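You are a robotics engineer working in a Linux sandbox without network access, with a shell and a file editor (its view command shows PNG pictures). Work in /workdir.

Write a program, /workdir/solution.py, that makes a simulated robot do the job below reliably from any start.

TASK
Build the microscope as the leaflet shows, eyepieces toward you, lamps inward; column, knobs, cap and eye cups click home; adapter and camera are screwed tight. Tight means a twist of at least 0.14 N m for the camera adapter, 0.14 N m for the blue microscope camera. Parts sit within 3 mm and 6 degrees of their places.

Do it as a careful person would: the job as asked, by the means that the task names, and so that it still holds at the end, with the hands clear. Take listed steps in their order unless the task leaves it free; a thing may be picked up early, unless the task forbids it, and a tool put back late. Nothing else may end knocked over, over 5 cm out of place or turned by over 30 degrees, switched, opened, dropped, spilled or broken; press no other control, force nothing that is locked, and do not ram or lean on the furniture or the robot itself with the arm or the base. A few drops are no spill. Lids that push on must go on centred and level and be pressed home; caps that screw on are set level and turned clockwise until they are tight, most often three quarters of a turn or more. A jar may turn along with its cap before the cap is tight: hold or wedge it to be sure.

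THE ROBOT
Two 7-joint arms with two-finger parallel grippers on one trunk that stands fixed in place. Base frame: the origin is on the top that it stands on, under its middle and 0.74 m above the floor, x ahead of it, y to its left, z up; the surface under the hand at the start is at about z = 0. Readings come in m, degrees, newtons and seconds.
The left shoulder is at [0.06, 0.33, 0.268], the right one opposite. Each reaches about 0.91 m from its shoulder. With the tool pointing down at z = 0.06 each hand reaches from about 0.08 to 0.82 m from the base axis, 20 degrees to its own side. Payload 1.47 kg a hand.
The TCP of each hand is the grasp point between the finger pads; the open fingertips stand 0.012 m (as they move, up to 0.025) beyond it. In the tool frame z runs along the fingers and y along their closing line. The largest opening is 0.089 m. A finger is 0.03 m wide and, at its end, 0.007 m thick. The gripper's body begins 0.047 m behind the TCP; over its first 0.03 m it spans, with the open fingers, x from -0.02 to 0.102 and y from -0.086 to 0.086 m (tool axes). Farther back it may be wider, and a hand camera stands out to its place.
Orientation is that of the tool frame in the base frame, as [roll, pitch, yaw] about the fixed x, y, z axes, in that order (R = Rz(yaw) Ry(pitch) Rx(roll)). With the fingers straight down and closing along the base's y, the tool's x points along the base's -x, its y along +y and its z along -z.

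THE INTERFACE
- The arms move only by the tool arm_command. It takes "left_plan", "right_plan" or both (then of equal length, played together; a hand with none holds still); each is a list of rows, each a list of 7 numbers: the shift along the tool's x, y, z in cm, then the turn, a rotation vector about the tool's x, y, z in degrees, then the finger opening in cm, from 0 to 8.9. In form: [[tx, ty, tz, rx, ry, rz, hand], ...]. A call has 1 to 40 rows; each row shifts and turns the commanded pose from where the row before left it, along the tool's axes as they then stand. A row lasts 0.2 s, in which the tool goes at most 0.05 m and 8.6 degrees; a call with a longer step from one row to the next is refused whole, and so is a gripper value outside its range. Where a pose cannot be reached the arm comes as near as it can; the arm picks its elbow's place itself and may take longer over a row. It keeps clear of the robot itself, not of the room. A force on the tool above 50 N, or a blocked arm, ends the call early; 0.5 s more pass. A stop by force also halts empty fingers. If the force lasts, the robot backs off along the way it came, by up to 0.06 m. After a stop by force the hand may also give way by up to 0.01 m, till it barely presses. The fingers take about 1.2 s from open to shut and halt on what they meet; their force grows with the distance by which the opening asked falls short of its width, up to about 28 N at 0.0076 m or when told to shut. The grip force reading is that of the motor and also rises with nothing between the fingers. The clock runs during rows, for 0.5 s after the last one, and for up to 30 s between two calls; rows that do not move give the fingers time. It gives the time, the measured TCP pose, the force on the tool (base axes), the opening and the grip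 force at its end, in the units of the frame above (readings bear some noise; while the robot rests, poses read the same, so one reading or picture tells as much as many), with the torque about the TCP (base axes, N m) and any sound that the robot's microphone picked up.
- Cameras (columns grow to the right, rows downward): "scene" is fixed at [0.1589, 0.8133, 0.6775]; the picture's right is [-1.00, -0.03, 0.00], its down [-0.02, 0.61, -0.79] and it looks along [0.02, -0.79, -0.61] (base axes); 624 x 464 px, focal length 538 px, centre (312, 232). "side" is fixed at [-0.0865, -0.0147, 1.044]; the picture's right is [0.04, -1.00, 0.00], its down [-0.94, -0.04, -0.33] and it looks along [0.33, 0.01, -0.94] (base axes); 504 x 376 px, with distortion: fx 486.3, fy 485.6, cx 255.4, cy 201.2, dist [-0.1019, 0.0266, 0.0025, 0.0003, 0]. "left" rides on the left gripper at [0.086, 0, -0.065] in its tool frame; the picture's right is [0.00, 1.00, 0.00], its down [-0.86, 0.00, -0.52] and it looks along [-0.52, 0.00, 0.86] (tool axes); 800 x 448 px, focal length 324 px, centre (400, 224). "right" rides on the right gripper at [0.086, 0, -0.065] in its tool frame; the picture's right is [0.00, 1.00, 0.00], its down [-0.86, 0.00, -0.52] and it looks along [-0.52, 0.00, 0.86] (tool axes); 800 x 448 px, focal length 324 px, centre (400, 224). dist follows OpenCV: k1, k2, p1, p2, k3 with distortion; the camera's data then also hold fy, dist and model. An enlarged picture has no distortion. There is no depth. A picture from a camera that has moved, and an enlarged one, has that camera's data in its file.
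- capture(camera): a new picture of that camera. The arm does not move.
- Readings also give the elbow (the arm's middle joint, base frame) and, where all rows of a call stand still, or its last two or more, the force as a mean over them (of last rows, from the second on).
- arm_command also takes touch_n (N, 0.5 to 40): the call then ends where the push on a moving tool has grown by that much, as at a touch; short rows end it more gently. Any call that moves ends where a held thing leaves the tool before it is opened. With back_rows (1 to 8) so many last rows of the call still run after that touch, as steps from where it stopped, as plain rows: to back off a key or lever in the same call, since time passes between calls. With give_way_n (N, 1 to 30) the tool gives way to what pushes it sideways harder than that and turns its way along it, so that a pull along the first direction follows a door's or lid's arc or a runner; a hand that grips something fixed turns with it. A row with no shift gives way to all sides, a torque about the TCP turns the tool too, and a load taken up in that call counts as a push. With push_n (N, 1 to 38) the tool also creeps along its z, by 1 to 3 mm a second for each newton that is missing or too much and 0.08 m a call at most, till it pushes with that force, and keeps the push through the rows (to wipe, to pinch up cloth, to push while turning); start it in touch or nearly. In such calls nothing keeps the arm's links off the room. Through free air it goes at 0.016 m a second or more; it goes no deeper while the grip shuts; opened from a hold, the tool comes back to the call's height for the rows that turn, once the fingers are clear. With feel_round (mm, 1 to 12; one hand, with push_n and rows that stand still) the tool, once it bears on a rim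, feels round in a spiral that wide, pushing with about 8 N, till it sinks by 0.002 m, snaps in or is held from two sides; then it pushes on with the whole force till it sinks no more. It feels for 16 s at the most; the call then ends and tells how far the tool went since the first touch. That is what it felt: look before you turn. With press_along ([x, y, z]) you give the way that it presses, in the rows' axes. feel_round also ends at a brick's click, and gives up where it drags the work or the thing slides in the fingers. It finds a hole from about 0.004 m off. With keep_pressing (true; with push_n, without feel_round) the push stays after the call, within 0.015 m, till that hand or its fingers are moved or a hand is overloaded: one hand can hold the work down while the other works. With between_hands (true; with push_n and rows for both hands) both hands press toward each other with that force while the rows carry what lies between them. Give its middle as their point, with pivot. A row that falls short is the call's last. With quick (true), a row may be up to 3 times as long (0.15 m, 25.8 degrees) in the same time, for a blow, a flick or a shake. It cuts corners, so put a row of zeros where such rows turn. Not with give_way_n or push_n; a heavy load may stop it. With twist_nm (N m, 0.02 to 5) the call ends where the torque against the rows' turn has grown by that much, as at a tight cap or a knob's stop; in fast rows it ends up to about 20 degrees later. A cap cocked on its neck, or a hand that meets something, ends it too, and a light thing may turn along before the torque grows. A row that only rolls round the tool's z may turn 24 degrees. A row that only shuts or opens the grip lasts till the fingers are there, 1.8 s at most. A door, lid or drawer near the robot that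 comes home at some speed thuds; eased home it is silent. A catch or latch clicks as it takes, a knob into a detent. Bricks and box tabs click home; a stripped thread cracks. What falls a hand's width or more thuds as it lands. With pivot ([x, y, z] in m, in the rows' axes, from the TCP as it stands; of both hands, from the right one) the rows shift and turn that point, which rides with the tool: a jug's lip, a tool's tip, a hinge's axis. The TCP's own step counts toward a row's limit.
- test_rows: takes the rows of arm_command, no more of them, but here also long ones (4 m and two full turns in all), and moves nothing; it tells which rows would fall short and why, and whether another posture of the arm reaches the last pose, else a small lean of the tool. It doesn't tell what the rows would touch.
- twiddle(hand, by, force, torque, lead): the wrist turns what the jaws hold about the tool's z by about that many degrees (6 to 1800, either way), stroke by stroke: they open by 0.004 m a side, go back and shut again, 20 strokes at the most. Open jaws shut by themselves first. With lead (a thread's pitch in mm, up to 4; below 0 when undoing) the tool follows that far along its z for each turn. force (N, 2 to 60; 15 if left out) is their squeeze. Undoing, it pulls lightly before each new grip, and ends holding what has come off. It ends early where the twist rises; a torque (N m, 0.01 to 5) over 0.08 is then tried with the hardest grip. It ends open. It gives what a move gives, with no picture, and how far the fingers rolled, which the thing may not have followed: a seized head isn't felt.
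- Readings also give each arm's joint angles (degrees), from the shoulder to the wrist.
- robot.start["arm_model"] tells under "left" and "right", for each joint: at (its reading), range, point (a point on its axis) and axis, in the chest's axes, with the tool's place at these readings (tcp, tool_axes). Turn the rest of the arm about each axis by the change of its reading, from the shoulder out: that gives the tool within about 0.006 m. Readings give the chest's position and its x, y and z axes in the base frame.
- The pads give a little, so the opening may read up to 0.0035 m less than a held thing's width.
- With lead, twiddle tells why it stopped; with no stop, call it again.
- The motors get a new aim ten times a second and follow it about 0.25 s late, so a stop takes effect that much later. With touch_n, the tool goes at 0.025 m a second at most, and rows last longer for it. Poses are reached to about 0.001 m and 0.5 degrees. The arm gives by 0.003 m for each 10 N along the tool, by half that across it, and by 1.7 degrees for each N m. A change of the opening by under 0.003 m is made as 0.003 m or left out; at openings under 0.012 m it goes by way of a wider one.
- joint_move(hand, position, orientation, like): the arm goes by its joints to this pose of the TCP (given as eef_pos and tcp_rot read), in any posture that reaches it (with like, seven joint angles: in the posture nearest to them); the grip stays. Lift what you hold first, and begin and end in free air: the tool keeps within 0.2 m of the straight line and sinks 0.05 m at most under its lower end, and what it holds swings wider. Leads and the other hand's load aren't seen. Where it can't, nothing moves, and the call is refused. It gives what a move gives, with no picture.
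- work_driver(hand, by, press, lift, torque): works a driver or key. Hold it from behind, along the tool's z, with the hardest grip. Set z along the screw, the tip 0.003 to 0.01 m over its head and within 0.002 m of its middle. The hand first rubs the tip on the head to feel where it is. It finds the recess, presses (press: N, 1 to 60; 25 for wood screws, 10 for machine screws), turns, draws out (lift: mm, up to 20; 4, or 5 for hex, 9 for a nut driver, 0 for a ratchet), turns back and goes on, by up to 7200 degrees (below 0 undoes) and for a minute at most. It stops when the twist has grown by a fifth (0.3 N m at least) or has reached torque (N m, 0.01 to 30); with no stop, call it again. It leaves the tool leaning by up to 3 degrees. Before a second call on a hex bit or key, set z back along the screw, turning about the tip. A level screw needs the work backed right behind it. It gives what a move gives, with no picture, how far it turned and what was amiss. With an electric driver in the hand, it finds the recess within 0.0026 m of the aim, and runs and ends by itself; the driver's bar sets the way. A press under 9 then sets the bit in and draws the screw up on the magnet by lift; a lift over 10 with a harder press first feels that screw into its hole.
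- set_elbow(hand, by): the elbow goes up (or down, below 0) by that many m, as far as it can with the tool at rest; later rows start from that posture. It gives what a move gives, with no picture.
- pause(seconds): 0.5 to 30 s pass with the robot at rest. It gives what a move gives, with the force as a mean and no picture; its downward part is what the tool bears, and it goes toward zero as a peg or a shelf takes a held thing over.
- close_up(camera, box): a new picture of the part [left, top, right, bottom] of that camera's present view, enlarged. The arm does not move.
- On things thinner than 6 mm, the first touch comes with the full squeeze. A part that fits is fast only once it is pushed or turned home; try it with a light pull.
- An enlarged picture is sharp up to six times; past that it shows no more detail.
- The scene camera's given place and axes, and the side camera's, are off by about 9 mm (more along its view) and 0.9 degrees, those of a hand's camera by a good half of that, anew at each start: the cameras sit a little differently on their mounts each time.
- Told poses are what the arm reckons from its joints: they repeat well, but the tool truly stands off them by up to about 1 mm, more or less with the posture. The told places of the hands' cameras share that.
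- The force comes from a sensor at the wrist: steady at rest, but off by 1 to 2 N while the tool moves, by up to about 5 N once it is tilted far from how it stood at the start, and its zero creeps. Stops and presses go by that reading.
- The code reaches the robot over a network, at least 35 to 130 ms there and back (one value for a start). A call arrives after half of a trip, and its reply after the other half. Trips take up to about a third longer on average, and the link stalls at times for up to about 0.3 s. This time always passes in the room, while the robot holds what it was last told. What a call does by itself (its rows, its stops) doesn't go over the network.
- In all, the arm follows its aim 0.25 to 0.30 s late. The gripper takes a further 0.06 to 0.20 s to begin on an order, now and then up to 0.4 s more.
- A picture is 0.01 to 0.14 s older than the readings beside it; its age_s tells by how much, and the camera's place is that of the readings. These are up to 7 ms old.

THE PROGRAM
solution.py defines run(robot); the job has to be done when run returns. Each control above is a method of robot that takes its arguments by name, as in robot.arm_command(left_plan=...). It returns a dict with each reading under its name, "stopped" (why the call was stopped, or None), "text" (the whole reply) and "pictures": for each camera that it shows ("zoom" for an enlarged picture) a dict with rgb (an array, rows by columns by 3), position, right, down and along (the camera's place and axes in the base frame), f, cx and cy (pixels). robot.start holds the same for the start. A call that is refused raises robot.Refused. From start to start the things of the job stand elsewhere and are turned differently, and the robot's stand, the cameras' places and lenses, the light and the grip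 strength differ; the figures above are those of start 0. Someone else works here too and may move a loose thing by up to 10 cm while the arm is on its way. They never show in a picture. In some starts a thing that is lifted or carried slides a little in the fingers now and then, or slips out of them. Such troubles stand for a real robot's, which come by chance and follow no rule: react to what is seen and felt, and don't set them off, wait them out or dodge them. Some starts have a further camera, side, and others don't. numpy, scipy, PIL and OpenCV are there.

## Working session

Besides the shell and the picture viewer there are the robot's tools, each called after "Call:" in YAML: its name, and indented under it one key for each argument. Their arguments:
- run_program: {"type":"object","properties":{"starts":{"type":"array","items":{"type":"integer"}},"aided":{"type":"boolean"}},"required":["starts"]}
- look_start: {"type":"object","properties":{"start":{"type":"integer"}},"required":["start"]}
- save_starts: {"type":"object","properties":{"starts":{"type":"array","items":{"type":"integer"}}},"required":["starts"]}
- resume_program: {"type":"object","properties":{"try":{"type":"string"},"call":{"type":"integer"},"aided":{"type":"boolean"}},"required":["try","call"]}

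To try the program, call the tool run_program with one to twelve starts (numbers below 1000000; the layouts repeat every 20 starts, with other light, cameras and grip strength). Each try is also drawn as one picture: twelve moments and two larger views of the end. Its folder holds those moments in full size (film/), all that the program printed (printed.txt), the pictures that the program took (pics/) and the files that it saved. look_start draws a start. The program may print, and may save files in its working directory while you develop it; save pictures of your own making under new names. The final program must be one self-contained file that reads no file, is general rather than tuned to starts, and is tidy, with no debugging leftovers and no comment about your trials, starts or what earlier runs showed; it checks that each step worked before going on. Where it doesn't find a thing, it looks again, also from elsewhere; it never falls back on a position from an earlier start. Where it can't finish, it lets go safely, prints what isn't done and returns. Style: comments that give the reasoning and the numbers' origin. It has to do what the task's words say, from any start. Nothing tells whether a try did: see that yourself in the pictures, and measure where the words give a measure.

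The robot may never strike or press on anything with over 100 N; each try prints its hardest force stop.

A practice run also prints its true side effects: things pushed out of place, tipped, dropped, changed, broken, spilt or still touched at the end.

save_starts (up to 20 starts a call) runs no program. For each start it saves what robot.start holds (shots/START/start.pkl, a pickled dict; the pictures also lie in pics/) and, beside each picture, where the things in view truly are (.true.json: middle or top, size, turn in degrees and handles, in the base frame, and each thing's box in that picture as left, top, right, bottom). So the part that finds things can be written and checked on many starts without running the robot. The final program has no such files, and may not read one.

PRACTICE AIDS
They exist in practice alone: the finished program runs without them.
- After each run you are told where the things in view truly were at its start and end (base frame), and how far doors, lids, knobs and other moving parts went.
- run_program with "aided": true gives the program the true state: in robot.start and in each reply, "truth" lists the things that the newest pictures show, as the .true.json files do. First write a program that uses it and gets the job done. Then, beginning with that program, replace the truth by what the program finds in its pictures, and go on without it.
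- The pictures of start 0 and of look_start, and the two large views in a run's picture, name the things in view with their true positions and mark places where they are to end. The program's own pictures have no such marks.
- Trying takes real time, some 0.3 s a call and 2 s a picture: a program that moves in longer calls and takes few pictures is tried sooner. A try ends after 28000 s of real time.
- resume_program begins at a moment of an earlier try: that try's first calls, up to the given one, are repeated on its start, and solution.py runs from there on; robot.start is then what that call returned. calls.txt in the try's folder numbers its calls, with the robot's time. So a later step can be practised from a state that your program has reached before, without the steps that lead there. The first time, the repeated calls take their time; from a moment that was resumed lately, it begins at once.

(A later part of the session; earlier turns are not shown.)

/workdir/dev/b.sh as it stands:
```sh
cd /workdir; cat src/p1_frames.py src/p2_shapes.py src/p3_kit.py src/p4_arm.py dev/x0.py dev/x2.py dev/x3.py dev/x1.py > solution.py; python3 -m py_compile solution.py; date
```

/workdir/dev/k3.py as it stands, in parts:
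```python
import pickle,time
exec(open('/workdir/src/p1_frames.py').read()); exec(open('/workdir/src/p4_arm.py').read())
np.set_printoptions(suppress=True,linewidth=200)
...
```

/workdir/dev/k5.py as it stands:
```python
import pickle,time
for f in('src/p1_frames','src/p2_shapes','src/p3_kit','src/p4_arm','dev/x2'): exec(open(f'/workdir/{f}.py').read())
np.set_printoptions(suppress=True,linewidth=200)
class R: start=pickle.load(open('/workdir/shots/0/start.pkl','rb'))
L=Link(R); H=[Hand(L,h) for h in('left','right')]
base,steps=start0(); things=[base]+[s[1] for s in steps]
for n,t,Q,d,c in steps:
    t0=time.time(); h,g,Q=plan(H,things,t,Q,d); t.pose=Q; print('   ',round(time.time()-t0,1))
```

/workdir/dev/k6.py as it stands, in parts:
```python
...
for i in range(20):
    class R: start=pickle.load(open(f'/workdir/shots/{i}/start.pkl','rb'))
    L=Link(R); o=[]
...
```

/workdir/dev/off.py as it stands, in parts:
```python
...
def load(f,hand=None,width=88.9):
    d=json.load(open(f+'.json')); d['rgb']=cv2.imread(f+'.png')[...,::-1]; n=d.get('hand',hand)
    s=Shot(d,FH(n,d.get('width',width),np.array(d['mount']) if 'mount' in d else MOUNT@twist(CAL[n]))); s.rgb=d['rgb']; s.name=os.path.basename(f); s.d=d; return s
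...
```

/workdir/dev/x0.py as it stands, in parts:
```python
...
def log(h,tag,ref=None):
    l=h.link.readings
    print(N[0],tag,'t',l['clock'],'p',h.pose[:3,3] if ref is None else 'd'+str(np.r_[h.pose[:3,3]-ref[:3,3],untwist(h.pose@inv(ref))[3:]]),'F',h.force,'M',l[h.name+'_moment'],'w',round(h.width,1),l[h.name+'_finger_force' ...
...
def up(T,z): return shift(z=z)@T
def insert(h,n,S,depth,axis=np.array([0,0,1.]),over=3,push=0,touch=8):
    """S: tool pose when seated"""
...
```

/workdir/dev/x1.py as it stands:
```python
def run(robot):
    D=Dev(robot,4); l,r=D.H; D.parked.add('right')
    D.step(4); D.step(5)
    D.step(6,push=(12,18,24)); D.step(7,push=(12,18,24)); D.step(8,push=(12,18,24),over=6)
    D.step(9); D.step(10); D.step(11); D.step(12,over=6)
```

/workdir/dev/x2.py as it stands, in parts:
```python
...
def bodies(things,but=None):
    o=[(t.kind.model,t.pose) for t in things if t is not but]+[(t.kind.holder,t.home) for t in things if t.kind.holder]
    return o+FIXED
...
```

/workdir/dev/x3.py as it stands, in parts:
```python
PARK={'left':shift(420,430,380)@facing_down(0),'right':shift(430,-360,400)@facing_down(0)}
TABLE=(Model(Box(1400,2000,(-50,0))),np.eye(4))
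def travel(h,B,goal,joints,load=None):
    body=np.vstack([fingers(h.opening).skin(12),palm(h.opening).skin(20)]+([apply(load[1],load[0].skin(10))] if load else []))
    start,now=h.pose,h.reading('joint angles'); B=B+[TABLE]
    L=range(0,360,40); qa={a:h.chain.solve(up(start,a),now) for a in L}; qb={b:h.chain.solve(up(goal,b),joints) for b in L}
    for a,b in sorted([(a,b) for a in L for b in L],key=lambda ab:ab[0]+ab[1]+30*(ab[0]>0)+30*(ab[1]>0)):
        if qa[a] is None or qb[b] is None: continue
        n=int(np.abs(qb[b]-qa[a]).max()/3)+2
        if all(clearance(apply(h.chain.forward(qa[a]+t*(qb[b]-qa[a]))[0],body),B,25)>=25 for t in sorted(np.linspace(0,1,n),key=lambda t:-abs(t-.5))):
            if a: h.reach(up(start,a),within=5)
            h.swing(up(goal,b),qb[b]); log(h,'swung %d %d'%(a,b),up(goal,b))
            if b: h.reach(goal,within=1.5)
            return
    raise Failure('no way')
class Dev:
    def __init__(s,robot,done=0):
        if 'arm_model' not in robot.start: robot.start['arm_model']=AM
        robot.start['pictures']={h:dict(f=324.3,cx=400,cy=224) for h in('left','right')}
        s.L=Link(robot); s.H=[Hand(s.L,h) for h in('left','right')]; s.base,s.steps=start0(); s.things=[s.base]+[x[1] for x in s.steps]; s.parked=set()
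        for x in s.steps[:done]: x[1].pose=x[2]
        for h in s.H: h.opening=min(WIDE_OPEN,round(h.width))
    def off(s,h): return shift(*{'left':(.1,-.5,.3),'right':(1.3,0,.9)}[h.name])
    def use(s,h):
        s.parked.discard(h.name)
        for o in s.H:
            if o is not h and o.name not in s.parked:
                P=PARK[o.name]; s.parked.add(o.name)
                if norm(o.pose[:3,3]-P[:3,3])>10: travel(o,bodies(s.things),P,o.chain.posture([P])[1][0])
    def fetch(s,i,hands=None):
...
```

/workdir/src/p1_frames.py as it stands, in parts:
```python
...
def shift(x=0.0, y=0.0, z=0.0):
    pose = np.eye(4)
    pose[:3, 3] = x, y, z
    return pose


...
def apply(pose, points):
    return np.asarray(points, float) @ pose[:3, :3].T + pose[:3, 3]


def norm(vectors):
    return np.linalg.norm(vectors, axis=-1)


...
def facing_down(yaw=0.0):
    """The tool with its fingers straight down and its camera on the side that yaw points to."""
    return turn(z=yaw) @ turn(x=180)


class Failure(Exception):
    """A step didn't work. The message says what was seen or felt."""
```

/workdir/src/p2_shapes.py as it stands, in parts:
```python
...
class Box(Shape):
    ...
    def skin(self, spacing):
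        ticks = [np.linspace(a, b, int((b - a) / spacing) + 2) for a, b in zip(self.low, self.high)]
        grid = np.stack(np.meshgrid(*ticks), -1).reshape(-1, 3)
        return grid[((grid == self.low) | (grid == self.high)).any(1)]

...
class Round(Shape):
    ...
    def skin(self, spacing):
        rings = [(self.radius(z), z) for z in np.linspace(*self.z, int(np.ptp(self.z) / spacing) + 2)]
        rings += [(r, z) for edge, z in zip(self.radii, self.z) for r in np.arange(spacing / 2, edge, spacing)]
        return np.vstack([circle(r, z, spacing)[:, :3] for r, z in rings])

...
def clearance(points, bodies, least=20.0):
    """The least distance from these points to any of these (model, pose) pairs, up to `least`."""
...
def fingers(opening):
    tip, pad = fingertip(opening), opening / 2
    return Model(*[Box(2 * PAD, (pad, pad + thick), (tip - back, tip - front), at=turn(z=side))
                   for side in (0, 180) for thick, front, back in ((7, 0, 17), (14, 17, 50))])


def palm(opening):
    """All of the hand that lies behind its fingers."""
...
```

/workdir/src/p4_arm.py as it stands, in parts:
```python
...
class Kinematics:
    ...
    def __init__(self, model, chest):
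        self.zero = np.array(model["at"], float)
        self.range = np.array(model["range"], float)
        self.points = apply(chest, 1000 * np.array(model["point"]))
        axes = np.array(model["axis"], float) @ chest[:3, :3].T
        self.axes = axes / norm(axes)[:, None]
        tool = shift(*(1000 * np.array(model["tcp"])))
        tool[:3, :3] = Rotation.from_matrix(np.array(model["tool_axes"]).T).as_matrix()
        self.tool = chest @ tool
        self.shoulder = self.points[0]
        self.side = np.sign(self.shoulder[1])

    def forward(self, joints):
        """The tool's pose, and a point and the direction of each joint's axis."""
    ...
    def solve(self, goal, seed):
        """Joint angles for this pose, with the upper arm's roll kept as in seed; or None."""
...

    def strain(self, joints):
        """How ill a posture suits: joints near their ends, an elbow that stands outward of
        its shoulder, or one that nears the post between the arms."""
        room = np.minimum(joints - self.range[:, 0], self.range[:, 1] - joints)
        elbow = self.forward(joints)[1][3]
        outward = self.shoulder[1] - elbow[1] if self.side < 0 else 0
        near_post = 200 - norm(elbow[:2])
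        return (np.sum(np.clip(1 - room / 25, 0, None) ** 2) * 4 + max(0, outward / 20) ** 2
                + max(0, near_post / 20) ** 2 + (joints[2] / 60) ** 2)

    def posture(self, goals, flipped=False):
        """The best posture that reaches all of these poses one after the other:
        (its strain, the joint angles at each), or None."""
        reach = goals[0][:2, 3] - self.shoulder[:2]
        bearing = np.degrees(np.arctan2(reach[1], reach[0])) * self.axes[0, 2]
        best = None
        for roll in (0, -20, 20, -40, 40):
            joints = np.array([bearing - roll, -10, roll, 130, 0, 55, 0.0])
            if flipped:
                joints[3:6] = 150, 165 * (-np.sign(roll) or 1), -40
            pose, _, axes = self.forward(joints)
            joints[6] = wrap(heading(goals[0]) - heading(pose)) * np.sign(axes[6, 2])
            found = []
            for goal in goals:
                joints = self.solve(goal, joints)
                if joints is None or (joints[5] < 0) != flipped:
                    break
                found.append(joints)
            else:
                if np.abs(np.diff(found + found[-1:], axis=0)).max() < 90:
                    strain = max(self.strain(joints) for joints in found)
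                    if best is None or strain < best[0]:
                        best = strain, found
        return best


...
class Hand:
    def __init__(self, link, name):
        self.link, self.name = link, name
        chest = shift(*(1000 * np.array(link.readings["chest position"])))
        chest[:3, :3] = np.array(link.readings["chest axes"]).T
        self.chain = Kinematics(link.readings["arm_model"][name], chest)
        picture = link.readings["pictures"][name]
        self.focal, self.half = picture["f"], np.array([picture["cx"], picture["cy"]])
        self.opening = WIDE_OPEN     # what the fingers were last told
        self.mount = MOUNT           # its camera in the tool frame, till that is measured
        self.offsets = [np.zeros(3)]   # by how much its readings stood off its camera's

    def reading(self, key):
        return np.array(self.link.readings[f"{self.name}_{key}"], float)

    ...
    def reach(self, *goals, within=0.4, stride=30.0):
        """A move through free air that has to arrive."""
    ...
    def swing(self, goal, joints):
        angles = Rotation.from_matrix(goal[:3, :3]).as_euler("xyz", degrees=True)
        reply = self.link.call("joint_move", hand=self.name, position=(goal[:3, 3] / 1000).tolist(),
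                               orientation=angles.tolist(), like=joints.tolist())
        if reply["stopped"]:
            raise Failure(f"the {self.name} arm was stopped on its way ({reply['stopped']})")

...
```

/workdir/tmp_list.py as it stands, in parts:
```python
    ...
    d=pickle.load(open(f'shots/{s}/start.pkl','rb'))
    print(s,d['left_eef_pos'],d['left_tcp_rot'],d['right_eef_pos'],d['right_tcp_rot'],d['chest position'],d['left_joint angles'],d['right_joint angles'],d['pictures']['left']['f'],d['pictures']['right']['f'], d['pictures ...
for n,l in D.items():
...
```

```bash
cd /workdir; python3 - <<'E'
import pickle
for i in range(20):
    p=pickle.load(open(f'shots/{i}/start.pkl','rb')); print(i,p['pictures']['scene']['position'],p['left_eef_pos'],p['right_eef_pos'],p['left_joint angles'][:3],p['right_joint angles'][:3],p['chest position'])
s=open('/workdir/src/p4_arm.py').read()
s=s.replace('''        self.side = np.sign(self.shoulder[1])
''','''        self.side = np.sign(self.shoulder[1])
        self.neighbour = np.full((1, 3), np.inf)   # the other arm's bones, as it is parked
''')
s=s.replace('''    def strain(self, joints):
        """How ill a posture suits: joints near their ends, an elbow that stands outward of
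        its shoulder, or one that nears the post between the arms."""
        room = np.minimum(joints - self.range[:, 0], self.range[:, 1] - joints)
        elbow = self.forward(joints)[1][3]
        outward = self.shoulder[1] - elbow[1] if self.side < 0 else 0
        near_post = 200 - norm(elbow[:2])
        return (np.sum(np.clip(1 - room / 25, 0, None) ** 2) * 4 + max(0, outward / 20) ** 2
                + max(0, near_post / 20) ** 2 + (joints[2] / 60) ** 2)
''','''    def bones(self, joints):
        """Points along the middle of the arm, from its foot to the hand's palm."""
        pose, points, _ = self.forward(joints)
        corners = [self.shoulder * (1, 1, 0), *points[[1, 3, 5, 6]], apply(pose, (0, 0, -60))]
        return np.vstack([np.linspace(a, b, 8) for a, b in zip(corners, corners[1:])])

    def strain(self, joints):
        """How ill a posture suits: joints near their ends, links (some 130 mm thick) near the
        other arm, the elbow near the post between the arms or out toward the wall on the right."""
        room = np.minimum(joints - self.range[:, 0], self.range[:, 1] - joints)
        elbow = self.forward(joints)[1][3]
        too_near = [170 - norm(self.bones(joints)[:, None] - self.neighbour).min(), 200 - norm(elbow[:2]),
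                    self.shoulder[1] - elbow[1] if self.side < 0 else 0]
        return (4 * np.sum(np.clip(1 - room / 25, 0, None) ** 2) + np.sum((np.clip(too_near, 0, None) / 15) ** 2)
                + (joints[2] / 60) ** 2)
''')
s=s.replace('''    def posture(self, goals, flipped=False):''','''    def posture(self, goals):''').replace('''            if flipped:
                joints[3:6] = 150, 165 * (-np.sign(roll) or 1), -40
''','').replace("if joints is None or (joints[5] < 0) != flipped:","if joints is None or joints[5] < 5:   # the wrist stays bent the usual way")
open('/workdir/src/p4_arm.py','w').write(s)
s=open('/workdir/dev/x3.py').read()
s=s.replace("shift(420,430,380)@facing_down(0)","shift(300,620,350)@facing_down(50)")
s=s.replace("        for x in s.steps[:done]","        for a,b in(s.H,s.H[::-1]): a.chain.neighbour=b.chain.bones(b.chain.posture([PARK[b.name]])[1][0])\n        for x in s.steps[:done]")
s=s.replace("        if qa[a] is None or qb[b] is None: continue\n","        if qa[a] is None or qb[b] is None: continue\n        if min(norm(h.chain.bones(q)[:,None]-h.chain.neighbour).min() for q in(qa[a],qb[b]))<140 and h.name not in PARKING: continue\n")
s=s.replace("TABLE=","PARKING=set()\nTABLE=").replace("if norm(o.pose[:3,3]-P[:3,3])>10: travel(o,bodies(s.things),P,o.chain.posture([P])[1][0])","if norm(o.pose[:3,3]-P[:3,3])>10: PARKING.add(o.name); travel(o,bodies(s.things),P,o.chain.posture([P])[1][0]); PARKING.clear()")
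open('/workdir/dev/x3.py','w').write(s)
s=open('/workdir/dev/k5.py').read()
s=s.replace("base,steps=","PARK={'left':shift(300,620,350)@facing_down(50),'right':shift(430,-360,400)@facing_down(0)}\nfor a,b in(H,H[::-1]): q=b.chain.posture([PARK[b.name]])[1][0]; print(q.round(0),b.chain.forward(q)[1][3].round(0)); a.chain.neighbour=b.chain.bones(q)\nbase,steps=")
open('/workdir/dev/k5.py','w').write(s)
E
python3 dev/k5.py | grep -v "^  "; sh dev/b.sh
```

```text
0 [0.1589 0.8133 0.6775] [0.3907, 0.0286, 0.3361] [0.4039, -0.3173, 0.2931] [31.6, -6.3, 10.1] [-50.4, -36.8, 40.1] [-0.0, -0.0001, 0.2681]
1 [0.4513 0.6207 0.7917] [0.4579, 0.0682, 0.2573] [0.3794, -0.339, 0.322] [28.7, 0.3, 4.6] [-52.7, -41.4, 35.7] [0.0, 0.0001, 0.2679]
2 [0.2394 0.7733 0.6916] [0.3812, 0.0898, 0.288] [0.3843, -0.2581, 0.3192] [48.3, -15.2, -10.2] [19.0, -28.8, -5.1] [-0.0001, 0.0002, 0.2681]
3 [0.3801 0.627  0.8008] [0.3814, 0.0906, 0.3109] [0.3744, -0.2721, 0.345] [48.3, -15.5, -10.1] [-54.1, -47.4, 40.7] [0.0002, 0.0001, 0.268]
4 [0.2358 0.7543 0.7097] [0.4615, 0.0344, 0.2771] [0.4251, -0.3599, 0.2879] [23.4, 4.1, 13.4] [-55.7, -30.8, 41.2] [0.0001, -0.0, 0.268]
5 [0.2489 0.7474 0.698 ] [0.4486, 0.1121, 0.2601] [0.3965, -0.3573, 0.2924] [26.8, -5.6, 2.4] [-54.0, -37.0, 37.8] [-0.0001, 0.0, 0.2678]
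6 [0.5154 0.9891 0.9015] [0.489, 0.1192, 0.2683] [0.4312, -0.3149, 0.2452] [20.2, 0.2, 5.9] [-59.9, -34.6, 52.0] [-0.0001, 0.0002, 0.2678]
7 [0.0494 0.7609 0.7079] [0.3785, 0.0996, 0.3459] [0.4671, -0.3782, 0.2548] [43.2, -16.6, -6.1] [-59.1, -18.8, 47.0] [-0.0, 0.0, 0.268]
8 [0.1674 0.7212 0.747 ] [0.4596, 0.057, 0.2246] [0.3942, -0.3352, 0.3271] [27.6, 2.9, 6.9] [-53.8, -38.6, 37.6] [-0.0001, -0.0001, 0.268]
9 [0.2512 0.7753 0.6222] [0.4481, 0.1167, 0.2454] [0.3789, -0.2654, 0.335] [25.7, -5.7, 3.0] [17.6, -29.9, -4.6] [-0.0001, -0.0001, 0.268]
10 [0.4703 0.7814 0.6156] [0.3809, 0.0905, 0.3077] [0.4055, -0.3423, 0.3541] [48.3, -15.5, -10.2] [-57.6, -36.1, 38.8] [-0.0, 0.0, 0.268]
11 [0.1843 0.8245 0.6237] [0.4613, 0.0436, 0.2473] [0.3846, -0.2567, 0.3031] [23.0, 3.8, 12.8] [19.0, -28.7, -5.0] [-0.0, -0.0001, 0.2678]
12 [-0.0889  0.0126  0.7796] [0.4568, 0.0744, 0.2511] [0.3903, -0.2486, 0.341] [28.5, -0.4, 4.3] [20.6, -26.9, -5.2] [0.0, -0.0001, 0.2678]
13 [0.2372 0.6782 0.8471] [0.3835, 0.0805, 0.3294] [0.4731, -0.4086, 0.3093] [46.9, -13.8, -8.1] [-59.1, -16.0, 42.4] [0.0002, -0.0001, 0.2679]
14 [0.0548 0.7675 0.6811] [0.381, 0.0921, 0.2994] [0.3607, -0.2897, 0.3262] [36.7, -15.5, -0.3] [-46.1, -46.0, 35.4] [0.0001, 0.0001, 0.2682]
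15 [0.0349 0.7583 0.7077] [0.4542, 0.0885, 0.2656] [0.4622, -0.4031, 0.2792] [28.4, -2.7, 3.0] [-60.2, -19.2, 43.8] [-0.0, 0.0, 0.2681]
16 [-0.0886  0.0102  0.7796] [0.389, 0.0388, 0.2902] [0.4214, -0.3462, 0.2571] [32.4, -7.5, 8.6] [-88.9, -63.0, 57.9] [-0.0002, 0.0002, 0.2682]
17 [0.2485 0.754  0.7229] [0.4524, 0.0976, 0.2512] [0.3811, -0.3252, 0.2867] [27.2, -3.4, 3.3] [-50.6, -42.1, 38.3] [-0.0001, 0.0001, 0.268]
18 [-0.0884  0.0109  0.7798] [0.3898, 0.0407, 0.2951] [0.3882, -0.2521, 0.3405] [32.5, -7.8, 8.2] [19.4, -27.6, -4.6] [0.0, 0.0, 0.2678]
19 [0.2923 0.7583 0.7381] [0.4527, 0.0957, 0.264] [0.3641, -0.2859, 0.3358] [26.3, -3.6, 4.4] [-49.7, -46.8, 37.1] [-0.0001, 0.0, 0.2679]
[ -5. -19.   0. 108.   0.  91.  -5.] [  15. -326.  562.]
[-50. -20.   0. 117.   0.  83.  -0.] [ 29. 292. 562.]
stage plate -> right cost 10.97 clear 10.0 1.0 lean 0 yaw 30 -0 [ 61.  44.  20.  90. -18.  49.  58.] [ 65.  16.   0. 129.  -0.  34.  65.]
stage clip -> right cost 5.33 clear 6.0 6.0 lean 10 yaw -30 -65 [ 61.  54.  20.  70.  -8.  55. 107.] [ 56.  10.   0. 137.  18.  29. 106.]
stage clip -> right cost 5.93 clear 7.0 7.0 lean 18 yaw -60 -25 [ 51.  64.  40.  65. -29.  48. 145.] [ 56.  24.   0. 115.  25.  47.  63.]
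column -> left cost 0.00 clear 11.4 11.4 lean 0 yaw 0 0 [-13. -25.   0. 152.   0.  53. -13.] [ 37. -11.   0. 137.   0.  55.  37.]
height spacer -> right cost 11.91 clear 5.0 7.0 lean 26 yaw 179 180 [ 62.  39.  20.  98. -51.  52. -66.] [ 60.  15.   0. 127. -45.  33. -82.]
focus arm -> left cost 5.24 clear 20.0 5.0 lean 0 yaw 180 180 [  40.  -10.  -40.  161.  -14.   27. -167.] [  41.  -12.    0.  146.    0.   46. -139.]
focus knob -> left cost 13.73 clear 3.6 1.5 lean 0 yaw 90 90 [ 72.  10.   0. 141.   0.  29. 162.] [ 35. -16.   0. 151.   0.  45. 125.]
focus knob -> left cost 12.87 clear 3.6 1.5 lean 0 yaw -90 -90 [ 64.  16.   0. 132.   0.  32. -26.] [ 45.  -5.   0. 140.   0.  45. -45.]
column cap -> left cost 5.58 clear 6.5 4.0 lean 0 yaw 7 0 [ 20.  -4.   0. 162.  -0.  22.  27.] [ 37. -14.   0. 133.   0.  61.  37.]
spot lamp -> right cost 1.03 clear 13.7 12.4 lean 0 yaw 90 90 [  5. -27.  40. 166.  28.  40. -70.] [ 68.  19.   0. 115.  -0.  46. -22.]
spot lamp -> left cost 1.26 clear 13.7 12.4 lean 0 yaw 90 -90 [ 69.  32.   0.  98.   0.  50. 159.] [ 57.  -8.   0. 150.   0.  39. -33.]
objective lens -> right cost 8.03 clear 20.0 1.5 lean 0 yaw 30 30 [ 40.   7.   0. 138.  -0.  34.  11.] [ 65.   5.   0. 125.  -0.  50.  35.]
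microscope head -> right cost 0.11 clear 15.0 17.4 lean 0 yaw 0 0 [ 24.   0.   0. 147.  -0.  32.  24.] [ 63.   4.   0. 121.  -0.  55.  63.]
camera adapter -> right cost 1.58 clear 20.0 6.4 lean 0 yaw 0 0 [ 24.   3.  20. 153.  -2.  25.  46.] [ 62.   1.   0. 115.  -0.  64.  62.]
microscope camera -> left cost 0.40 clear 20.0 15.3 lean 0 yaw 0 0 [65. 48.  0. 77.  0. 55. 65.] [ 47. -30.   0. 138.   0.  72.  47.]
eyepiece -> left cost 11.54 clear 3.0 3.0 lean 0 yaw 180 180 [  74.   21.    0.  122.    0.   37. -106.] [116. -60. -20. 162. -50.  90. -66.]
eyepiece -> left cost 11.30 clear 3.0 3.0 lean 0 yaw 30 35 [ 58.  32.  20. 106. -15.  45. 116.] [ 88. -39.   0. 156. -38.  67. 134.]
eye cup -> left cost 4.88 clear 8.5 4.3 lean 0 yaw -60 -65 [ 60.  45.  20.  89. -18.  50.  27.] [123. -60. -20. 159. -49.  96.  57.]
eye cup -> left cost 7.85 clear 20.0 1.8 lean 0 yaw -150 -145 [ 58.  51.  20.  78. -19.  55. -68.] [ 91. -40.   0. 153. -37.  72. -45.]
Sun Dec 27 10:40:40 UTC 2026
```

Call:
resume_program:
  try: "008_start0"
  call: 104

```text
start 0: the program crashed; ended at 166 s after 4 calls; force stops 0; side effects: none; picture: runs/010_start0/film.png
truly, at the start (base frame, m): stage plate middle [0.199, 0.269, 0.009], turned -99.0 degrees; stage clip middle [0.203, 0.335, 0.019], turned -90.0 degrees; stage clip middle [0.203, 0.39, 0.019], turned -90.0 degrees; spot lamp middle [0.272, -0.158, 0.045], turned -90.0 degrees; spot lamp middle [0.272, -0.224, 0.045], turned -90.0 degrees; height spacer middle [0.272, 0.239, 0.025], turned -91.0 degrees; focus arm middle [0.34, 0.314, 0.026], turned -90.0 degrees; objective lens middle [0.381, -0.056, 0.03], turned -87.0 degrees; microscope head middle [0.379, -0.178, 0.056], turned -90.0 degrees; eyepiece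 middle [0.198, -0.148, 0.03], turned -90.0 degrees; eyepiece middle [0.198, -0.214, 0.03], turned -90.0 degrees; microscope column middle [0.37, 0.402, 0.093], turned -90.0 degrees; focus knob middle [0.19, -0.075, 0.021], turned 0.0 degrees; focus knob middle [0.256, -0.065, 0.021], turned 0.0 degrees; column cap middle [0.348, 0.223, 0.011], turned -83.0 degrees; rubber eye cup middle [0.209, -0.273, 0.013], turned -88.0 degrees
truly, at the end (base frame, m): stage plate middle [0.261, 0.09, 0.029], turned -128.0 degrees; stage clip middle [0.288, 0.063, 0.038], turned -125.0 degrees; stage clip middle [0.289, 0.117, 0.038], turned -56.0 degrees; spot lamp middle [0.272, -0.158, 0.045], turned -90.0 degrees; spot lamp middle [0.272, -0.224, 0.045], turned -90.0 degrees; height spacer middle [0.272, 0.239, 0.025], turned -91.0 degrees; focus arm middle [0.34, 0.314, 0.026], turned -90.0 degrees; objective lens middle [0.381, -0.056, 0.03], turned -87.0 degrees; microscope head middle [0.379, -0.178, 0.056], turned -90.0 degrees; eyepiece middle [0.198, -0.148, 0.03], turned -90.0 degrees; eyepiece middle [0.198, -0.214, 0.03], turned -90.0 degrees; microscope column middle [0.373, 0.09, 0.113], turned -90.0 degrees; focus knob middle [0.19, -0.075, 0.021], turned 0.0 degrees; focus knob middle [0.256, -0.065, 0.021], turned 0.0 degrees; column cap middle [0.348, 0.223, 0.011], turned -83.0 degrees; rubber eye cup middle [0.209, -0.273, 0.013], turned -88.0 degrees
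===== spacer after call 0
height spacer -> right cost 11.91 clear 5.0 7.0 lean 26 yaw 179 180 [ 62.  39.  20.  98. -51.  52. -66.] [ 60.  15.   0. 127. -45.  33. -82.]
2 swung 40 0 t 163.4 p d[-0.5   0.2  -0.1   0.08 -0.06  0.  ] F [0.2 0.2 0.2] M [-0.03, 0.03, 0.02] w 40.3 0.1 q [-49. -20.  -1. 117.  -0.  83.  -0.]
Traceback (most recent call last):
  File "solution.py", line 721, in run
    D.step(4); D.step(5)
    ~~~~~~^^^
  File "solution.py", line 718, in step
    h,n,t,Q,S,way,depth=s.fetch(i,hands); insert(h,n,S,depth,way,**kw); s.leave(h,n,t,Q,S,way); return h
                        ~~~~~~~^^^^^^^^^
  File "solution.py", line 706, in fetch
    hov=up(G,70); travel(h,bodies(s.things),hov,h.chain.posture([hov,G])[1][0]); h.rest(1)
                  ~~~~~~^^^^^^^^^^^^^^^^^^^^^^^^^^^^^^^^^^^^^^^^^^^^^^^^^^^^^^^
  File "solution.py", line 681, in travel
    h.swing(up(goal,b),qb[b]); log(h,'swung %d %d'%(a,b),up(goal,b))
    ~~~~~~~^^^^^^^^^^^^^^^^^^
  File "solution.py", line 554, in swing
    reply = self.link.call("joint_move", hand=self.name, position=(goal[:3, 3] / 1000).tolist(),
  File "solution.py", line 584, in call
    r=_call(self,c,**a); N[0]+=1
  File "solution.py", line 483, in call
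    raise Failure(f"{control} was refused: {refusal}") from None
<run_path>.Failure: joint_move was refused: it found no way there; nothing moved
```

```bash
cd /workdir; cat runs/010*/printed.txt | cut -c1-180
```

```text
===== spacer after call 0
height spacer -> right cost 11.91 clear 5.0 7.0 lean 26 yaw 179 180 [ 62.  39.  20.  98. -51.  52. -66.] [ 60.  15.   0. 127. -45.  33. -82.]
2 swung 40 0 t 163.4 p d[-0.5   0.2  -0.1   0.08 -0.06  0.  ] F [0.2 0.2 0.2] M [-0.03, 0.03, 0.02] w 40.3 0.1 q [-49. -20.  -1. 117.  -0.  83.  -0.]
Traceback (most recent call last):
  File "solution.py", line 721, in run
    D.step(4); D.step(5)
    ~~~~~~^^^
  File "solution.py", line 718, in step
    h,n,t,Q,S,way,depth=s.fetch(i,hands); insert(h,n,S,depth,way,**kw); s.leave(h,n,t,Q,S,way); return h
                        ~~~~~~~^^^^^^^^^
  File "solution.py", line 706, in fetch
    hov=up(G,70); travel(h,bodies(s.things),hov,h.chain.posture([hov,G])[1][0]); h.rest(1)
                  ~~~~~~^^^^^^^^^^^^^^^^^^^^^^^^^^^^^^^^^^^^^^^^^^^^^^^^^^^^^^^
  File "solution.py", line 681, in travel
    h.swing(up(goal,b),qb[b]); log(h,'swung %d %d'%(a,b),up(goal,b))
    ~~~~~~~^^^^^^^^^^^^^^^^^^
  File "solution.py", line 554, in swing
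    reply = self.link.call("joint_move", hand=self.name, position=(goal[:3, 3] / 1000).tolist(),
  File "solution.py", line 584, in call
    r=_call(self,c,**a); N[0]+=1
  File "solution.py", line 483, in call
    raise Failure(f"{control} was refused: {refusal}") from None
<run_path>.Failure: joint_move was refused: it found no way there; nothing moved
```

```bash
cd /workdir; python3 - <<'E'
s=open('/workdir/dev/x3.py').read()
a=s.index('def travel'); b=s.index('class Dev')
s=s[:a]+'''def travel(h,B,goal,joints,load=None,banned=()):
    body=np.vstack([fingers(h.opening).skin(12),palm(h.opening).skin(20)]+([apply(load[1],load[0].skin(10))] if load else []))
    start,now=h.pose,h.reading('joint angles'); c=h.chain; t0=time.process_time()
    def free(qa,qb):
        pa,pb=c.forward(qa)[0][:3,3],c.forward(qb)[0][:3,3]
        for t in sorted(np.linspace(0,1,int(np.abs(qb-qa).max()/4)+3),key=lambda t:(t*3+.5)%1):
            q=qa+t*(qb-qa); T=c.forward(q)[0]; p=T[:3,3]
            if norm(p-pa-t*(pb-pa))>160 or p[2]<min(pa[2],pb[2])-35: return False
            if h.name not in PARKING and norm(c.bones(q)[:,None]-c.neighbour).min()<145: return False
            if clearance(apply(T,body),B+[TABLE],22)<22: return False
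        return True
    L=range(0,360,40); qa={a:c.solve(up(start,a),now) for a in L}; qb={b:c.solve(up(goal,b),joints) for b in L}
    qa={a:q for a,q in qa.items() if q is not None and free(q,q)}; qb={a:q for a,q in qb.items() if q is not None and free(q,q)}
    for a,b,v in sorted([(a,b,v) for a in qa for b in qb for v in(None,0,80,160)],key=lambda o:o[0]+o[1]+40*(o[0]>0)+40*(o[1]>0)+(0 if o[2] is None else 80+o[2])):
        if (b,v) in banned: continue
        way=[(up(goal,b),qb[b])]
        if v is not None:
            mid=(qa[a]+qb[b])/2; T=c.forward(mid)[0]; T[:3,3]=(start[:3,3]+goal[:3,3])/2; T[2,3]=max(start[2,3]+a,goal[2,3]+b)+v; q=c.solve(T,mid)
            if q is None: continue
            way.insert(0,(T,q))
        qs=[qa[a]]+[w[1] for w in way]
        if all(free(*p) for p in zip(qs,qs[1:])):
            if a: h.reach(up(start,a),within=5)
            try:
                for T,q in way: h.swing(T,q)
            except Failure as e:
                print(e,a,b,v,qs)
                if len(banned)>5 or 'refused' not in str(e): raise
                return travel(h,B,goal,joints,load,[*banned,(b,v)])
            log(h,'swung %d %d %s %.1f'%(a,b,v,time.process_time()-t0),up(goal,b))
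            if b: h.reach(goal,within=1.5)
            return
    raise Failure('no way')
'''+s[b:]
open('/workdir/dev/x3.py','w').write('import time\n'+s)
E
sh dev/b.sh
```

```text
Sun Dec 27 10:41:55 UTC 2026
```

Call:
resume_program:
  try: "008_start0"
  call: 104

```text
start 0: the program crashed; ended at 173 s after 9 calls; force stops 0; side effects: none; picture: runs/011_start0/film.png
truly, at the start (base frame, m): stage plate middle [0.199, 0.269, 0.009], turned -99.0 degrees; stage clip middle [0.203, 0.335, 0.019], turned -90.0 degrees; stage clip middle [0.203, 0.39, 0.019], turned -90.0 degrees; spot lamp middle [0.272, -0.158, 0.045], turned -90.0 degrees; spot lamp middle [0.272, -0.224, 0.045], turned -90.0 degrees; height spacer middle [0.272, 0.239, 0.025], turned -91.0 degrees; focus arm middle [0.34, 0.314, 0.026], turned -90.0 degrees; objective lens middle [0.381, -0.056, 0.03], turned -87.0 degrees; microscope head middle [0.379, -0.178, 0.056], turned -90.0 degrees; eyepiece middle [0.198, -0.148, 0.03], turned -90.0 degrees; eyepiece middle [0.198, -0.214, 0.03], turned -90.0 degrees; microscope column middle [0.37, 0.402, 0.093], turned -90.0 degrees; focus knob middle [0.19, -0.075, 0.021], turned 0.0 degrees; focus knob middle [0.256, -0.065, 0.021], turned 0.0 degrees; column cap middle [0.348, 0.223, 0.011], turned -83.0 degrees; rubber eye cup middle [0.209, -0.273, 0.013], turned -88.0 degrees
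truly, at the end (base frame, m): stage plate middle [0.261, 0.09, 0.029], turned -128.0 degrees; stage clip middle [0.288, 0.063, 0.038], turned -125.0 degrees; stage clip middle [0.289, 0.117, 0.038], turned -56.0 degrees; spot lamp middle [0.272, -0.158, 0.045], turned -90.0 degrees; spot lamp middle [0.272, -0.224, 0.045], turned -90.0 degrees; height spacer middle [0.272, 0.239, 0.025], turned -91.0 degrees; focus arm middle [0.34, 0.314, 0.026], turned -90.0 degrees; objective lens middle [0.381, -0.056, 0.03], turned -87.0 degrees; microscope head middle [0.379, -0.178, 0.056], turned -90.0 degrees; eyepiece middle [0.198, -0.148, 0.03], turned -90.0 degrees; eyepiece middle [0.198, -0.214, 0.03], turned -90.0 degrees; microscope column middle [0.373, 0.09, 0.113], turned -90.0 degrees; focus knob middle [0.19, -0.075, 0.021], turned 0.0 degrees; focus knob middle [0.256, -0.065, 0.021], turned 0.0 degrees; column cap middle [0.348, 0.223, 0.011], turned -83.0 degrees; rubber eye cup middle [0.209, -0.273, 0.013], turned -88.0 degrees
18.73,  -0.2 , 107.49,   0.02,  91.45,  -4.86]), array([ 42.12, -13.66,   9.9 , 103.67, -13.89,  93.25, -37.26]), array([ 65.26,  21.47,  20.  ,  79.99, -33.75,  79.21, -88.82])]
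5 swung 0 280 None 0.3 t 171.4 p d[-0.15 -0.62  0.01 -0.   -0.1  -0.2 ] F [-0.3 -0.2  0.6] M [0.03, 0.01, 0.02] w 57.7 0.1 q [ 67.  24.  21.  63. -35.  92. -94.]
      # 6 arm_command ['right hand out of reach, approached as far as the arm can: row 1 (row 1: the arm would meet the other arm; sho']
Traceback (most recent call last):
  File "solution.py", line 696, in travel
    for T,q in way: h.swing(T,q)
                    ~~~~~~~^^^^^
  File "solution.py", line 554, in swing
    reply = self.link.call("joint_move", hand=self.name, position=(goal[:3, 3] / 1000).tolist(),
  File "solution.py", line 584, in call
    r=_call(self,c,**a); N[0]+=1
  File "solution.py", line 483, in call
    raise Failure(f"{control} was refused: {refusal}") from None
<run_path>.Failure: joint_move was refused: it found no way there; nothing moved

During handling of the above exception, another exception occurred:

Traceback (most recent call last):
  File "solution.py", line 741, in run
    D.step(4); D.step(5)
    ~~~~~~^^^
  File "solution.py", line 738, in step
    h,n,t,Q,S,way,depth=s.fetch(i,hands); insert(h,n,S,depth,way,**kw); s.leave(h,n,t,Q,S,way); return h
                        ~~~~~~~^^^^^^^^^
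  File "solution.py", line 726, in fetch
    hov=up(G,70); travel(h,bodies(s.things),hov,h.chain.posture([hov,G])[1][0]); h.rest(1)
                  ~~~~~~^^^^^^^^^^^^^^^^^^^^^^^^^^^^^^^^^^^^^^^^^^^^^^^^^^^^^^^
  File "solution.py", line 700, in travel
    return travel(h,B,goal,joints,load,[*banned,(b,v)])
  File "solution.py", line 700, in travel
    return travel(h,B,goal,joints,load,[*banned,(b,v)])
  File "solution.py", line 700, in travel
    return travel(h,B,goal,joints,load,[*banned,(b,v)])
  File "solution.py", line 702, in travel
    if b: h.reach(goal,within=1.5)
          ~~~~~~~^^^^^^^^^^^^^^^^^
  File "solution.py", line 547, in reach
    raise Failure(f"the {self.name} hand fell {norm(miss[:3]):.0f} mm short ({reply['stopped']})")
<run_path>.Failure: the right hand fell 279 mm short (None)
```

```bash
cd /workdir; cat runs/011*/printed.txt | cut -c1-150
```

```text
===== spacer after call 0
height spacer -> right cost 11.91 clear 5.0 7.0 lean 26 yaw 179 180 [ 62.  39.  20.  98. -51.  52. -66.] [ 60.  15.   0. 127. -45.  33. -82.]
2 swung 40 0 None 0.2 t 163.2 p d[-0.7   0.4  -0.1  -0.08  0.06 -0.1 ] F [ 0.4 -0.2 -0.2] M [0.02, 0.05, 0.02] w 40.3 0.1 q [-49. -20.  -1. 117.  -0. 
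joint_move was refused: it found no way there; nothing moved 0 200 None [array([ -4.48, -18.73,  -0.2 , 107.49,   0.02,  91.45,  -4.86]), array([ 65.2
joint_move was refused: it found no way there; nothing moved 0 240 None [array([ -4.48, -18.73,  -0.2 , 107.49,   0.02,  91.45,  -4.86]), array([ 66.4
joint_move was refused: it found no way there; nothing moved 0 200 0 [array([ -4.48, -18.73,  -0.2 , 107.49,   0.02,  91.45,  -4.86]), array([ 42.12, 
5 swung 0 280 None 0.3 t 171.4 p d[-0.15 -0.62  0.01 -0.   -0.1  -0.2 ] F [-0.3 -0.2  0.6] M [0.03, 0.01, 0.02] w 57.7 0.1 q [ 67.  24.  21.  63. -35.
      # 6 arm_command ['right hand out of reach, approached as far as the arm can: row 1 (row 1: the arm would meet the other arm; sho']
Traceback (most recent call last):
  File "solution.py", line 696, in travel
    for T,q in way: h.swing(T,q)
                    ~~~~~~~^^^^^
  File "solution.py", line 554, in swing
    reply = self.link.call("joint_move", hand=self.name, position=(goal[:3, 3] / 1000).tolist(),
  File "solution.py", line 584, in call
    r=_call(self,c,**a); N[0]+=1
  File "solution.py", line 483, in call
    raise Failure(f"{control} was refused: {refusal}") from None
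<run_path>.Failure: joint_move was refused: it found no way there; nothing moved

During handling of the above exception, another exception occurred:

Traceback (most recent call last):
  File "solution.py", line 741, in run
    D.step(4); D.step(5)
    ~~~~~~^^^
  File "solution.py", line 738, in step
    h,n,t,Q,S,way,depth=s.fetch(i,hands); insert(h,n,S,depth,way,**kw); s.leave(h,n,t,Q,S,way); return h
                        ~~~~~~~^^^^^^^^^
  File "solution.py", line 726, in fetch
    hov=up(G,70); travel(h,bodies(s.things),hov,h.chain.posture([hov,G])[1][0]); h.rest(1)
                  ~~~~~~^^^^^^^^^^^^^^^^^^^^^^^^^^^^^^^^^^^^^^^^^^^^^^^^^^^^^^^
  File "solution.py", line 700, in travel
    return travel(h,B,goal,joints,load,[*banned,(b,v)])
  File "solution.py", line 700, in travel
    return travel(h,B,goal,joints,load,[*banned,(b,v)])
  File "solution.py", line 700, in travel
    return travel(h,B,goal,joints,load,[*banned,(b,v)])
  File "solution.py", line 702, in travel
    if b: h.reach(goal,within=1.5)
          ~~~~~~~^^^^^^^^^^^^^^^^^
  File "solution.py", line 547, in reach
    raise Failure(f"the {self.name} hand fell {norm(miss[:3]):.0f} mm short ({reply['stopped']})")
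<run_path>.Failure: the right hand fell 279 mm short (None)
```

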